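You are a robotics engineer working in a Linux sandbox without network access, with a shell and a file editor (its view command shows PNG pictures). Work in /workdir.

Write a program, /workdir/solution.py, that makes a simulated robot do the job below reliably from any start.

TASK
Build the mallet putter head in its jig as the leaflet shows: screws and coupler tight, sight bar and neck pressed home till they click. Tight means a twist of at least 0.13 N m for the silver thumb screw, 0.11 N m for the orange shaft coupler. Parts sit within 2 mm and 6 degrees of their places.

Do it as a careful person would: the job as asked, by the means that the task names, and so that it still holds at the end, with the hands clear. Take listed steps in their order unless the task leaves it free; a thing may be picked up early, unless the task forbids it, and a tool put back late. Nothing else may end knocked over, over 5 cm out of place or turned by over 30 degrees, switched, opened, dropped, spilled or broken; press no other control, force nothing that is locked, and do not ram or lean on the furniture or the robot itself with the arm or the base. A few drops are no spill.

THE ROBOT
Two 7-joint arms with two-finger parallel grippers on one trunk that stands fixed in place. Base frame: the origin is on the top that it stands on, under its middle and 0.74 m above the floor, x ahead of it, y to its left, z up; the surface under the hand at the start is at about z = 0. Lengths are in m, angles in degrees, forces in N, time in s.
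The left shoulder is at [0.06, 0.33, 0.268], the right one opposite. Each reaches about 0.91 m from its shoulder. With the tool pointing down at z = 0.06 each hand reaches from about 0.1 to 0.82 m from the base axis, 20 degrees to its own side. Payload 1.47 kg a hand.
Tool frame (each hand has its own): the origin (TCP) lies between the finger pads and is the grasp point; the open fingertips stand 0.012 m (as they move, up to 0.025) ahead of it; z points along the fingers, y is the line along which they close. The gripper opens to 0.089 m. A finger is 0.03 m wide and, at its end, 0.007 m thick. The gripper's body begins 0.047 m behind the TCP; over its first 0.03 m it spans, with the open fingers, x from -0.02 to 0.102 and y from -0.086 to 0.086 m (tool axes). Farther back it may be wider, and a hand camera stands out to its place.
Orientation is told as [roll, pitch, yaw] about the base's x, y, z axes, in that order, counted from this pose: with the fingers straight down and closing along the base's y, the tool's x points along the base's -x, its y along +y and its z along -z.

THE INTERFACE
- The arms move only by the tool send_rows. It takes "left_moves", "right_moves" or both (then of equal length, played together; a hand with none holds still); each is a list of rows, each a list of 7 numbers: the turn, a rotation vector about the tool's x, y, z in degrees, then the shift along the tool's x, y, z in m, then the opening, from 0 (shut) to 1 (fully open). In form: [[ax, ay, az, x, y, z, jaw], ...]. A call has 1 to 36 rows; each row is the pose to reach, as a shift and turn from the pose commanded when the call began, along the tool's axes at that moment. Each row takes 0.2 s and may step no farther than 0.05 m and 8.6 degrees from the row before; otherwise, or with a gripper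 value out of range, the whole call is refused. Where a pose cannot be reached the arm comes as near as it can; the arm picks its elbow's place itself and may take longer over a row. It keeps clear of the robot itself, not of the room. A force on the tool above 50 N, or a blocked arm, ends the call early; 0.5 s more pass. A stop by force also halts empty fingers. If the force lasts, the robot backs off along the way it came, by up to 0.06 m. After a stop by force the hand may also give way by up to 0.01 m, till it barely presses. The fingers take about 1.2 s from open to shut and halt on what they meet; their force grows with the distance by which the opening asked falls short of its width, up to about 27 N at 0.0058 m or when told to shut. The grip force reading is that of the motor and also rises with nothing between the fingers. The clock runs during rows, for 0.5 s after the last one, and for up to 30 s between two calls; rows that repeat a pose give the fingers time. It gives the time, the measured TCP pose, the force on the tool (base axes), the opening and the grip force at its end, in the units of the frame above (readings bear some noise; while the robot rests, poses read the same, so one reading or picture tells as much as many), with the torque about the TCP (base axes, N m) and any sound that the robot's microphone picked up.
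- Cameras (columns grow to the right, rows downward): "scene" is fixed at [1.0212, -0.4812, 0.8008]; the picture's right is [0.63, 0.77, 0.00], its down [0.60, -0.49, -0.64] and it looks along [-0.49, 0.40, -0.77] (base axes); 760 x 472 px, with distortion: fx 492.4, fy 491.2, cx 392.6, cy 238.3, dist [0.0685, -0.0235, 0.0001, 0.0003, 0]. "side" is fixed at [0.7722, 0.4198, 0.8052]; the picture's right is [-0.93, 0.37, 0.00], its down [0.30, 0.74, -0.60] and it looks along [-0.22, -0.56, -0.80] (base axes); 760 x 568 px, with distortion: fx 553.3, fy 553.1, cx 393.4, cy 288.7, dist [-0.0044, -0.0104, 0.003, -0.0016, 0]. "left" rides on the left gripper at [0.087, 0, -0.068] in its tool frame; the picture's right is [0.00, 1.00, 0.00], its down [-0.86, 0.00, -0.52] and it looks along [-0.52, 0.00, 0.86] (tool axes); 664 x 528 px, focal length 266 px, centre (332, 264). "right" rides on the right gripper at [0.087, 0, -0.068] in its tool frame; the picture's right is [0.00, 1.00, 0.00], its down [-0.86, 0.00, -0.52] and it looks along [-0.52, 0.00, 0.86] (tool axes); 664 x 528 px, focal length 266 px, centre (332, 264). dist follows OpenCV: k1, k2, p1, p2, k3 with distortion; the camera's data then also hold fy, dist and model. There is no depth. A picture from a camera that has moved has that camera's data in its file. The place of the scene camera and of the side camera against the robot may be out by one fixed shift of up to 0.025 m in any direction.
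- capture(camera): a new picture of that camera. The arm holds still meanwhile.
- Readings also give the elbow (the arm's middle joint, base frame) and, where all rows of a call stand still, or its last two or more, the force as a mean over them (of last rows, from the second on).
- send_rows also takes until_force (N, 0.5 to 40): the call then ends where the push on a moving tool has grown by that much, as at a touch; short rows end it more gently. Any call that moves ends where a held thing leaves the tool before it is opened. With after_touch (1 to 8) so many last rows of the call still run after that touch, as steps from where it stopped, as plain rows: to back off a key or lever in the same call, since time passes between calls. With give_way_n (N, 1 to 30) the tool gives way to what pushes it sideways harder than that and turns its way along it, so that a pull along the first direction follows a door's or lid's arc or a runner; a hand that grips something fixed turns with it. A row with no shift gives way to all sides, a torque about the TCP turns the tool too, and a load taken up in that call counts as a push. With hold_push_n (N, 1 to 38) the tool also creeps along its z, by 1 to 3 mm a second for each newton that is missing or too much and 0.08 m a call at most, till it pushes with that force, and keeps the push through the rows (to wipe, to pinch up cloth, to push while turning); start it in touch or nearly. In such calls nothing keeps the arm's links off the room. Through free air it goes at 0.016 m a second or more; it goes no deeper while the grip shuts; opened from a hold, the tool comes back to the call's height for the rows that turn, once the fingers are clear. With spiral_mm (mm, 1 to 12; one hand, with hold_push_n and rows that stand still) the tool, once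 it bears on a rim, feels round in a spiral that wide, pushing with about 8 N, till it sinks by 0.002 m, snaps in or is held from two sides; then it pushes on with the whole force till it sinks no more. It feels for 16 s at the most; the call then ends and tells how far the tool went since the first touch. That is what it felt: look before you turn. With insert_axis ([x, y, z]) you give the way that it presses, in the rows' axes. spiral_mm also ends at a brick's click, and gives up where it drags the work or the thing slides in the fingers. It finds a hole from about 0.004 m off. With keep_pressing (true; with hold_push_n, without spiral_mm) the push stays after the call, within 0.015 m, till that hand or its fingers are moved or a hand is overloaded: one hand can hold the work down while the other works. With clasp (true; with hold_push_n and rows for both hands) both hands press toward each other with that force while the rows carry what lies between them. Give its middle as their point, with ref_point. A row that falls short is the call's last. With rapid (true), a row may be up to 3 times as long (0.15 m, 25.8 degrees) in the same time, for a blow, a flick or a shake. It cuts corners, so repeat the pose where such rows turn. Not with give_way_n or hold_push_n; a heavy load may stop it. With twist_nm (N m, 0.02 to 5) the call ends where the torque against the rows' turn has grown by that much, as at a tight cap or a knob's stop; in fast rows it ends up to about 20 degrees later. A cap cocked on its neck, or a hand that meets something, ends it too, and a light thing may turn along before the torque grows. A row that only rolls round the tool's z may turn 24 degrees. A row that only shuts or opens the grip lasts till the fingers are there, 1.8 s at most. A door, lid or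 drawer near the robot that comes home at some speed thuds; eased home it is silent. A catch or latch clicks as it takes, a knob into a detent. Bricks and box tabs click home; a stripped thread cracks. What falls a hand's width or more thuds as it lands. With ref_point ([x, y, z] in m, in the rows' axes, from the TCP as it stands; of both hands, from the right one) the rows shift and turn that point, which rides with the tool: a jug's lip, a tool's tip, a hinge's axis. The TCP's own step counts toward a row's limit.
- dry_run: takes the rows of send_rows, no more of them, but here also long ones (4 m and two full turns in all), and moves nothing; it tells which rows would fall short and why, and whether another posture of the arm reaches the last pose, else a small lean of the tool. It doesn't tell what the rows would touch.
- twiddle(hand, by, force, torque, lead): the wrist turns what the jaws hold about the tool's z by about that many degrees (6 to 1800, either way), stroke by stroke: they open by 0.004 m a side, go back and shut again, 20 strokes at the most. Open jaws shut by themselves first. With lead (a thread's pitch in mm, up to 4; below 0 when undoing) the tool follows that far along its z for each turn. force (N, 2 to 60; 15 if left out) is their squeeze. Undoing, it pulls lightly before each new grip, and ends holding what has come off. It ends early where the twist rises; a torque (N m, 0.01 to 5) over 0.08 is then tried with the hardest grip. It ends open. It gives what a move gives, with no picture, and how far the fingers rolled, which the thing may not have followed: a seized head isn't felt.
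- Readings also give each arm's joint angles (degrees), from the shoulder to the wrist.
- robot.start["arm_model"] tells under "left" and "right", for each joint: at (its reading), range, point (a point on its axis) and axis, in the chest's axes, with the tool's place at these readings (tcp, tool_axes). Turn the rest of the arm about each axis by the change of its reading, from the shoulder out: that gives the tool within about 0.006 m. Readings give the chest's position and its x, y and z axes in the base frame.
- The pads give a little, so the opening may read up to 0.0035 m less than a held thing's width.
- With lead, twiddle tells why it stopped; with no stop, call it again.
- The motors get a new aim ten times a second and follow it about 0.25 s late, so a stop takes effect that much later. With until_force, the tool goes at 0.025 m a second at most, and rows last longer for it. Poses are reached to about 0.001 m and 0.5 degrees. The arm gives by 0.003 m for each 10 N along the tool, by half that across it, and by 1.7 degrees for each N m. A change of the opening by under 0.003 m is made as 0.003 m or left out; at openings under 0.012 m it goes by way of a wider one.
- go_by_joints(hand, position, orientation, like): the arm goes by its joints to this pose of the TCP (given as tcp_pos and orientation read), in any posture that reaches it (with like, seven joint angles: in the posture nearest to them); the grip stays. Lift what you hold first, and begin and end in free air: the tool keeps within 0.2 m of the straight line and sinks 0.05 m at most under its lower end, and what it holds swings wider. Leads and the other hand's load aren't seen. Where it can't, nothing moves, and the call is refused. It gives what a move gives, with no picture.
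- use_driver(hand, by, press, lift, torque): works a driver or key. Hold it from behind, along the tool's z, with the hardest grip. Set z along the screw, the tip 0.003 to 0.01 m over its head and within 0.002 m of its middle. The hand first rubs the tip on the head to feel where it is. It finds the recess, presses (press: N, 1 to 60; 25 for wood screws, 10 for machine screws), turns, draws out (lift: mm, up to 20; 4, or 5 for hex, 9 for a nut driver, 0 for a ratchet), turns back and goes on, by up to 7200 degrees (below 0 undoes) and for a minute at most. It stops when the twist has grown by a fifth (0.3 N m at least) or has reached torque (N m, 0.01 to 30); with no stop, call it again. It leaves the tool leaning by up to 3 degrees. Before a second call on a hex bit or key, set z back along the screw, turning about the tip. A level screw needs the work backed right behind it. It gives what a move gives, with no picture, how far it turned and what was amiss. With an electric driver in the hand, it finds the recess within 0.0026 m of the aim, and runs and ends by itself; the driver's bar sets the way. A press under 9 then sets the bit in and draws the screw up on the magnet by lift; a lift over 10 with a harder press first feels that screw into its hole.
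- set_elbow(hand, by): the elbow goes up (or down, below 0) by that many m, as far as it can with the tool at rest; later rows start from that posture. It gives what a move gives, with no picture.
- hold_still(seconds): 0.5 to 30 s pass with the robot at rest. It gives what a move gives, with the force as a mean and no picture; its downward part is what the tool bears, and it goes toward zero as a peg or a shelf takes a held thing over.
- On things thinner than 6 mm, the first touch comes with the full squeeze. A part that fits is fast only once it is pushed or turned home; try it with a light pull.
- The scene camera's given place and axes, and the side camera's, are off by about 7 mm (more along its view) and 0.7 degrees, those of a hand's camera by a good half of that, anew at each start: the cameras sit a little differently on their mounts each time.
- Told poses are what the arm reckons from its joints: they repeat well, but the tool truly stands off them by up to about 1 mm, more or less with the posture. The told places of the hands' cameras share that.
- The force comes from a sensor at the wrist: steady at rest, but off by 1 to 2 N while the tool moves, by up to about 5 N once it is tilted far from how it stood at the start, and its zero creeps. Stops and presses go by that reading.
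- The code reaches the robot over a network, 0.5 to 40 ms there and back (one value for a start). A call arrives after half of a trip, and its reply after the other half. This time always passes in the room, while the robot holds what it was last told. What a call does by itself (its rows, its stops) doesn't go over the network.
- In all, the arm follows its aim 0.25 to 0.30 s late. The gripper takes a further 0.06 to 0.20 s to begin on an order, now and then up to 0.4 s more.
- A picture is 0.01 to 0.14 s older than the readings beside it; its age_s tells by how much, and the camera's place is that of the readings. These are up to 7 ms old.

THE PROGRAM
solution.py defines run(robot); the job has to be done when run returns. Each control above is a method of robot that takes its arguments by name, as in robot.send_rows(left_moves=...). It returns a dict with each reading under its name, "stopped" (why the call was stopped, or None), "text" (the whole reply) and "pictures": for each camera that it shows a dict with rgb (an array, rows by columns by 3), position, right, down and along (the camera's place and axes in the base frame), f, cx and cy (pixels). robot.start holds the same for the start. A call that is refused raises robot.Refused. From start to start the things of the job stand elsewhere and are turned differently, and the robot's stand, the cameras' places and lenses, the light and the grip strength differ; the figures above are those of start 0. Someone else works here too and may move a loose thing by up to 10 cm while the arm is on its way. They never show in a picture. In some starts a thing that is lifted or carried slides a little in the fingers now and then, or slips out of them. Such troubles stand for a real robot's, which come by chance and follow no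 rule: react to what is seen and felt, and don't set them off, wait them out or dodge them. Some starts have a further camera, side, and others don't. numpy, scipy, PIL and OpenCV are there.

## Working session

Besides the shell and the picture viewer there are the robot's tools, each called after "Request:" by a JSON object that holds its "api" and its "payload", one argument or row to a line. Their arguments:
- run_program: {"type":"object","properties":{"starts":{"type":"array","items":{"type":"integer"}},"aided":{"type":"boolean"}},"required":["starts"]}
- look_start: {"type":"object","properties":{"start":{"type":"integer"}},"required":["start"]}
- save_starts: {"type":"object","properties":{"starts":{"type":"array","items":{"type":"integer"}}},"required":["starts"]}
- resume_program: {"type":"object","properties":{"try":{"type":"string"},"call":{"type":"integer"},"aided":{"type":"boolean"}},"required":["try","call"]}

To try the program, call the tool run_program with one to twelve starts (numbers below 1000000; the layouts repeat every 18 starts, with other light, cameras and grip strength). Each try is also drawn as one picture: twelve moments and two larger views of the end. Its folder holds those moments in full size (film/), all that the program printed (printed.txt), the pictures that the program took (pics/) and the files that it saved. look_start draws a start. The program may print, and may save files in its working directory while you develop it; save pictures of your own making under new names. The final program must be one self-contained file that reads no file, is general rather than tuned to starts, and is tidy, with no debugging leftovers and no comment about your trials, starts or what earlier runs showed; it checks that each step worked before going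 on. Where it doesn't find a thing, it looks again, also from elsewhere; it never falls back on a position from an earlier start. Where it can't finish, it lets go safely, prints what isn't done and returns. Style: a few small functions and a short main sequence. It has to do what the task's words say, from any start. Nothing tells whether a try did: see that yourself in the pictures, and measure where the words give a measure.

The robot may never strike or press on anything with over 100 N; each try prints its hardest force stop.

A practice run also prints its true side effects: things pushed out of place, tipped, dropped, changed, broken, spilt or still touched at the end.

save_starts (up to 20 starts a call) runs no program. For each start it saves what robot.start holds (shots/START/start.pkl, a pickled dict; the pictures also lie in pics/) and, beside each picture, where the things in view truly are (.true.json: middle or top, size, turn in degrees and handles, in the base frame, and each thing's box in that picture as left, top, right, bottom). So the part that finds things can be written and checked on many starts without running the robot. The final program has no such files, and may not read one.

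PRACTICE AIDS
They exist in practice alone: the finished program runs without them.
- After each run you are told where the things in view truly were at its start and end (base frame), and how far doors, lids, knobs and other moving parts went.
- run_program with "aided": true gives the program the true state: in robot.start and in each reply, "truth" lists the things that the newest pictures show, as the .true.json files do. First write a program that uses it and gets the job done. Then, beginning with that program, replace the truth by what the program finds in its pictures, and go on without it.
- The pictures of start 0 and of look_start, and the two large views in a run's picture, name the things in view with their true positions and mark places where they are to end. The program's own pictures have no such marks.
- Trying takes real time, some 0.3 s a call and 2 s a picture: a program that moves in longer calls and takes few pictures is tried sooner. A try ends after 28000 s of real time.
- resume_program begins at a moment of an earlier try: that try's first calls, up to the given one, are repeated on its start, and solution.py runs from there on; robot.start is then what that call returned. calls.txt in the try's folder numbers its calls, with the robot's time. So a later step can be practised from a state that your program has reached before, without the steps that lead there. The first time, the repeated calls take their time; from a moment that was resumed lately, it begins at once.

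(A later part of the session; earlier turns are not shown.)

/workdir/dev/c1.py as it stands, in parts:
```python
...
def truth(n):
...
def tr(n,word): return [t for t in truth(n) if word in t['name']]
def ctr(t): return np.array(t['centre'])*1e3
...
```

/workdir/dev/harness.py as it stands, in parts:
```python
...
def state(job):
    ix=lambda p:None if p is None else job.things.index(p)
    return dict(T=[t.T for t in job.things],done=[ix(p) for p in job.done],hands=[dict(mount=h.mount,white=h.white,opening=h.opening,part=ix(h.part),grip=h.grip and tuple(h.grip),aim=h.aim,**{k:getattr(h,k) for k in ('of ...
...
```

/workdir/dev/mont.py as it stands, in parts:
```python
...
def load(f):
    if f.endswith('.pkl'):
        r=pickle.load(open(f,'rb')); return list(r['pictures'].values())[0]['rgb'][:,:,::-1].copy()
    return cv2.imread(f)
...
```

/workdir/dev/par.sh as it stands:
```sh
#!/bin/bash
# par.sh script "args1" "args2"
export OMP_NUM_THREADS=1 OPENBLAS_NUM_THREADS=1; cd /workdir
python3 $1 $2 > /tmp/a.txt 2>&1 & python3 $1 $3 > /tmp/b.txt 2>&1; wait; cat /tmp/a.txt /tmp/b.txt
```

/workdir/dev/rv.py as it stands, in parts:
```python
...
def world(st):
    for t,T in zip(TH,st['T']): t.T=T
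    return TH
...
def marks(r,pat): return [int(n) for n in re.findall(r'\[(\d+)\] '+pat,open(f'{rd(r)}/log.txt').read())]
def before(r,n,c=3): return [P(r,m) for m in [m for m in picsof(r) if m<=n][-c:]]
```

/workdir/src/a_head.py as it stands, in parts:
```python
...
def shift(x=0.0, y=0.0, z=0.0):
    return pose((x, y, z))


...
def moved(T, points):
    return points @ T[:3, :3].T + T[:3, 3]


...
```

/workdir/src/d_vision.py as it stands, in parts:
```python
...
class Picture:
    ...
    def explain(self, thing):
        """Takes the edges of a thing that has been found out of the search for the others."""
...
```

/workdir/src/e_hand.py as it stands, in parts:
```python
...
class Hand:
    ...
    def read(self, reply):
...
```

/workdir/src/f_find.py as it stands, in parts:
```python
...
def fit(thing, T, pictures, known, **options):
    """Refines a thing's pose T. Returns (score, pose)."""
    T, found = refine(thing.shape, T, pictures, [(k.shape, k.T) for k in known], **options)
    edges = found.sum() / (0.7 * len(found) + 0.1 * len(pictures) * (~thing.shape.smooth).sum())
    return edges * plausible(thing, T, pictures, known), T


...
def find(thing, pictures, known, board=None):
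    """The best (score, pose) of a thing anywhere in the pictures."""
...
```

```bash
cd /workdir; cat > /tmp/a.py <<'E'
exec(open('/workdir/dev/c1.py').read())
for n in range(18):
    L=tr(n,'leaflet')[0]; c=ctr(L); a=np.radians(L['yaw']-90); nx=np.array([np.cos(a),np.sin(a)]); 
    if nx[0]<0: nx=-nx
    ny=np.array([-nx[1],nx[0]])
    ps=[(float((ctr(t)[:2]-c[:2])@nx-96),float((ctr(t)[:2]-c[:2])@ny),t['name'].split()[-1],ctr(t)[:2]) for t in truth(n) if not any(w in t['name'] for w in('leaflet','board','jig','head'))]
    near=sorted(p for p in ps if abs(p[1])<290)[:2]
    print(n,c[:2],L['yaw'],L['size'],'front corners',[(c[:2]+96*nx+s*210*ny).round() for s in(-1,1)],[(round(p[0]),round(p[1]),p[2]) for p in near], 'xrange',min(p[3][0] for p in ps),max(p[3][0] for p in ps),'y',min(p[3][1] for p in ps),max(p[3][1] for p in ps))
E
python3 /tmp/a.py | sed 's/array//g'
```

```text
0 [245. -21.] 103.0 [0.42, 0.193, 0.265] front corners [([ 386., -204.]), ([291., 205.])] [(107, -220, 'plate'), (193, 181, 'ferrule')] xrange 486.0 671.0 y -451.0 238.0
1 [260.  -8.] 81.0 [0.42, 0.193, 0.265] front corners [([ 322., -230.]), ([388., 184.])] [(96, 255, 'screw'), (131, -1, 'strip')] xrange 455.0 664.0 y -290.0 412.0
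2 [241.  73.] 91.0 [0.42, 0.193, 0.265] front corners [([ 341., -135.]), ([333., 285.])] [(141, -106, 'strip'), (148, 140, 'ferrule')] xrange 459.0 618.0 y -317.0 408.0
3 [261.  69.] 100.0 [0.42, 0.193, 0.265] front corners [([ 392., -121.]), ([319., 292.])] [(106, -250, 'plate'), (144, 62, 'screw')] xrange 456.0 676.0 y -374.0 375.0
4 [247. 101.] 87.0 [0.42, 0.193, 0.265] front corners [([ 332., -114.]), ([354., 306.])] [(106, -271, 'weight'), (163, -87, 'plate')] xrange 435.0 648.0 y -246.0 498.0
5 [226.  20.] 99.0 [0.42, 0.193, 0.265] front corners [([ 354., -172.]), ([288., 242.])] [(63, -251, 'weight'), (88, -144, 'weight')] xrange 422.0 613.0 y -278.0 525.0
6 [246. 108.] 88.0 [0.42, 0.193, 0.265] front corners [([ 335., -105.]), ([349., 315.])] [(122, -145, 'plate'), (143, 141, 'ferrule')] xrange 459.0 655.0 y -315.0 405.0
7 [258. 196.] 92.0 [0.42, 0.193, 0.265] front corners [([361., -11.]), ([347., 409.])] [(96, -230, 'plate'), (113, 151, 'ferrule')] xrange 455.0 647.0 y -254.0 451.0
8 [260. 154.] 79.0 [0.42, 0.193, 0.265] front corners [([314., -70.]), ([394., 342.])] [(88, 179, 'coupler'), (119, 91, 'ferrule')] xrange 457.0 644.0 y -351.0 422.0
9 [189.  20.] 87.0 [0.42, 0.193, 0.265] front corners [([ 274., -195.]), ([296., 225.])] [(174, 159, 'neck'), (177, 203, 'ferrule')] xrange 384.0 591.0 y -461.0 287.0
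10 [ 239. -116.] 90.0 [0.42, 0.193, 0.265] front corners [([ 335., -326.]), ([335.,  94.])] [(127, -141, 'plate'), (129, -235, 'weight')] xrange 448.0 649.0 y -463.0 252.0
11 [248.  39.] 90.0 [0.42, 0.193, 0.265] front corners [([ 344., -171.]), ([344., 249.])] [(126, 171, 'bar'), (140, -213, 'plate')] xrange 470.0 664.0 y -356.0 350.0
12 [243.  59.] 79.0 [0.42, 0.193, 0.265] front corners [([ 297., -165.]), ([377., 247.])] [(115, 191, 'screw'), (125, 127, 'coupler')] xrange 454.0 653.0 y -375.0 321.0
13 [260. -25.] 98.0 [0.42, 0.193, 0.265] front corners [([ 384., -220.]), ([326., 196.])] [(91, -263, 'weight'), (117, -105, 'plate')] xrange 460.0 650.0 y -312.0 366.0
14 [296.  94.] 101.0 [0.42, 0.193, 0.265] front corners [([430., -94.]), ([350., 318.])] [(145, 67, 'neck'), (168, 0, 'ferrule')] xrange 448.0 650.0 y -406.0 348.0
15 [265. -16.] 88.0 [0.42, 0.193, 0.265] front corners [([ 354., -229.]), ([368., 191.])] [(118, -180, 'weight'), (128, -246, 'weight')] xrange 453.0 656.0 y -299.0 338.0
16 [252. -29.] 85.0 [0.42, 0.193, 0.265] front corners [([ 329., -247.]), ([366., 172.])] [(115, -92, 'plate'), (144, 174, 'screw')] xrange 454.0 618.0 y -394.0 319.0Traceback (most recent call last):
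  File "/tmp/a.py", line 3, in <module>
    L=tr(n,'leaflet')[0]; c=ctr(L); a=np.radians(L['yaw']-90); nx=np.array([np.cos(a),np.sin(a)]);
      ~~~~~~~~~~~~~~~^^^
IndexError: list index out of range
```

View /workdir/start0/pics/000_side.png

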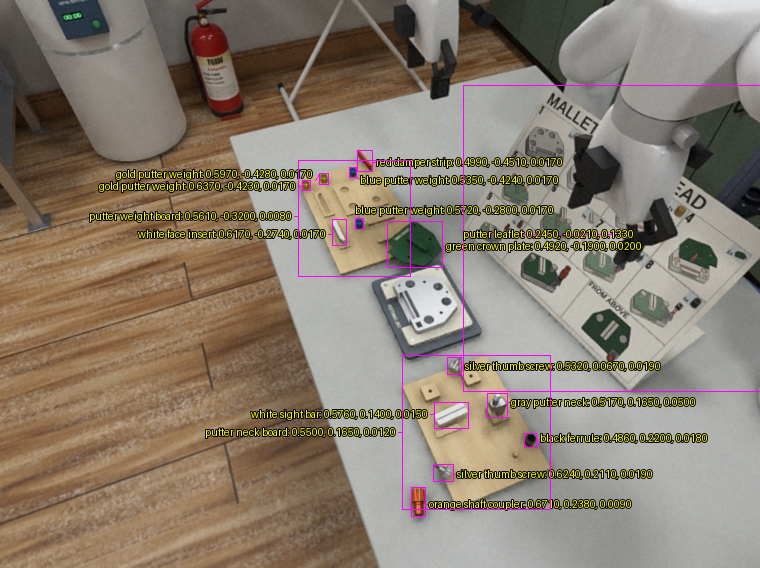

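```bash
cd /workdir; grep -h '\] locate' runs/011_*/log.txt | sed -E 's/\[[0-9]+\] locate //; s/ \[.*//' | awk '{s=$NF; $NF=""; a[$0]=a[$0]" "s} END{for(k in a) print "close",k,a[k]}'; grep -h '\] find' runs/011_*/log.txt | sed -E 's/\[[0-9]+\] find //; s/ \[.*//' | awk '{s=$NF; $NF=""; a[$0]=a[$0]" "s} END{for(k in a) print "survey",k,a[k]}'
cat > /tmp/fp.py <<'E'
exec(open('/workdir/dev/rv.py').read())
import time
for s in sys.argv[1:]:
    r=f'011_start{s}'; ck=marks(r,'CHECKPOINT setup')[0]; th=world(pickle.load(open(f'runs/{r}/ck{ck}.pkl','rb')))
    known=[t for t in th if t.T is not None]
    for n,ks in (marks(r,'find crown')[0],(3,4,5,7,9,12)),(marks(r,'find neck')[0],(10,12,13,14,15,3)):
        ps=before(r,n,7)
        for p in ps:
            for t in known: p.explain(t)
        out=[]
        for k in ks:
            t0=time.time(); sc,T=find(th[k],ps,known,None); out.append(f"{th[k].name} {sc:.2f} {T is not None and moved(T,th[k].shape.centre).round()} {time.time()-t0:.0f}s")
        print(s,'; '.join(out),flush=True)
E
timeout 550 dev/par.sh /tmp/fp.py "0 3" "5 12"
```

```text
close coupler   0.88 0.74 0.71 0.85 0.74 0.82
close thumb screw   0.54 0.58 0.46 0.67 0.62 0.62 0.61 0.60 0.54 0.63 0.67 0.71
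close face insert   0.62 0.68 0.95 0.71 0.66 0.68
close crown   0.62 0.57 0.71 0.70 0.75 0.74
close sight bar   0.92 0.80 0.68 0.97
close neck   0.49 0.51 0.53 0.51
close blue weight   0.80 0.77 0.73 0.80 0.90 0.76 0.84 0.78 0.84 0.85 0.87 0.86
close damper   0.90 0.94 0.92 0.97 0.98 1.00
close ferrule   0.57 0.60 0.61 0.78
close gold weight   0.78 0.87 0.78 0.70 0.77 0.80 0.85 0.88 0.82 0.80 0.87 0.83
survey thumb screw   0.57 0.55 0.49 0.48 0.45 0.41 0.41 0.65 0.56 0.61 0.52 0.75 0.61
survey coupler   0.80 0.83 0.64 0.58 0.85 0.73 0.83
survey face insert   0.74 0.71 0.99 0.67 0.79 0.82
survey weight board   0.68 0.66 0.70 0.60 0.65 0.71
survey crown   0.72 0.77 0.76 0.73 0.75 0.79
survey neck board   0.64 0.63 0.53 0.56 0.67 0.71 0.69
survey sight bar   0.76 0.89 0.69 0.70 0.90 0.69 0.94
survey neck   0.52 0.49 0.51 0.50 0.54 0.52 0.61
survey blue weight   0.95 0.89 0.87 0.80 1.00 0.93 0.94 0.89 1.02 0.98 0.92 0.88
survey damper   0.92 1.01 1.03 1.01 1.07 0.95
survey ferrule   0.64 0.72 0.57 0.55 0.74 0.80 0.74
survey gold weight   0.87 0.64 0.84 0.76 0.91 0.93 0.88 0.85 0.91 0.86 0.86 0.87
survey jig   0.69 0.87 0.82 0.78 0.84 0.66 0.81 0.79 0.89 0.84 0.79 0.81
0 face insert 0.45 [ 358. -123.    3.] 16s; damper 0.45 [ 503. -454.   22.] 6s; blue weight 0.27 [ 536. -423.   32.] 3s; gold weight 0.40 [ 636. -424.   33.] 2s; crown 0.25 [ 492. -190.   19.] 52s; sight bar 0.47 [ 359. -107.   10.] 13s
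0 thumb screw 0.39 [580. -43.  19.] 8s; sight bar 0.58 [477. -11.  31.] 3s; neck 0.24 [573. -65.  23.] 13s; ferrule 0.39 [583. -34.  25.] 4s; coupler 0.27 [666. 241.  10.] 7s; face insert 0.46 [549.   2.  25.] 13s
3 face insert 0.51 [369. -36.   4.] 4s; damper 0.41 [ 622. -311.   24.] 6s; blue weight 0.28 [ 526. -326.   31.] 3s; gold weight 0.28 [ 466. -273.   18.] 3s; crown 0.31 [ 503. -142.   16.] 50s; sight bar 0.55 [373. -42.   8.] 3s
3 thumb screw 0.38 [579.  57.  19.] 7s; sight bar 0.48 [364.  20.   9.] 10s; neck 0.22 [573.  27.  26.] 11s; ferrule 0.49 [593. 351.  18.] 4s; coupler 0.20 [576. 151.  14.] 8s; face insert 0.53 [373. -18.   6.] 5s
5 face insert 0.41 [460.  73.  24.] 14s; damper 0.38 [ 548. -117.   23.] 6s; blue weight 0.45 [ 445. -280.   23.] 2s; gold weight 0.30 [431. -93.  32.] 2s; crown 0.32 [438.   9.  13.] 50s; sight bar 0.41 [ 346. -148.   10.] 11s
5 thumb screw 0.39 [528. 205.  32.] 7s; sight bar 0.44 [501. 208.  27.] 14s; neck 0.22 [527. 164.  39.] 15s; ferrule 0.31 [511. 120.  28.] 4s; coupler 0.28 [477. 419.  30.] 7s; face insert 0.45 [504. 207.  25.] 16s
12 face insert 0.41 [578.  -2.  25.] 16s; damper 0.41 [ 466. -376.    7.] 4s; blue weight 0.31 [ 584. -310.   34.] 3s; gold weight 0.33 [ 652. -194.   14.] 3s; crown 0.32 [ 507. -103.   15.] 48s; sight bar 0.53 [477.  -4.  27.] 3s
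12 thumb screw 0.39 [579.  54.  18.] 7s; sight bar 0.50 [368. 223.   8.] 2s; neck 0.20 [581.  16.  19.] 11s; ferrule 0.30 [644. 241.   6.] 4s; coupler 0.22 [490. 148.  25.] 8s; face insert 0.46 [362. 211.   2.] 12s
```

```bash
cd /workdir; cat > /tmp/ab.py <<'E'
exec(open('/workdir/dev/rv.py').read())
for s in sys.argv[1:]:
    r=f'011_start{s}'; out=[]
    cks=marks(r,'check ')
    sets=[before(r,marks(r,'find crown')[0],7)[:3]]+[before(r,n) for n in cks]
    for ps in sets:
        th=world(ps[0].state); th[0].T=th[0].T
        done=ps[0].state['done']; k=(max(done)+2 if done else 4) if ps is not sets[0] else 3
        if k>15 or th[k].base.T is None: continue
        part=th[k]; known=[t for t in th if t.T is not None and t is not part]
        sc,T=max((fit(part, shift(z=z) @ part.seat, ps, known, spread=(1, 1, 3, 2, 2, 2)) for z in (0, 3, 6, 9)), key=first)
        out.append(f'{part.name.split()[-1]} {sc:.2f}')
    print(s,'; '.join(out),flush=True)
E
timeout 550 dev/par.sh /tmp/ab.py "0 3 17" "5 12 2"
```

```text
0 insert 0.49; damper 0.04; weight 0.07; weight 0.06; weight 0.05; weight 0.05; crown 0.05; screw 0.10; screw 0.09; bar 0.59; ferrule 0.20; coupler 0.00
3 insert 0.46; damper 0.06; weight 0.08; weight 0.07; weight 0.05; weight 0.04; crown 0.06; screw 0.07; screw 0.50; ferrule 0.16; coupler 0.01
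17 insert 0.23; damper 0.05; weight 0.08; weight 0.07; weight 0.04; weight 0.05; crown 0.05; screw 0.09; screw 0.10
5 insert 0.25; damper 0.06; weight 0.55; weight 0.04; weight 0.05; crown 0.06; screw 0.08; screw 0.51; ferrule 0.16; coupler 0.00
12 insert 0.43; damper 0.06; weight 0.07; weight 0.07; weight 0.05; weight 0.64
2 insert 0.44; damper 0.05; weight 0.08; weight 0.07; weight 0.06; weight 0.05; crown 0.05; screw 0.09; screw 0.53; neck 0.09; ferrule 0.17; coupler 0.01
```

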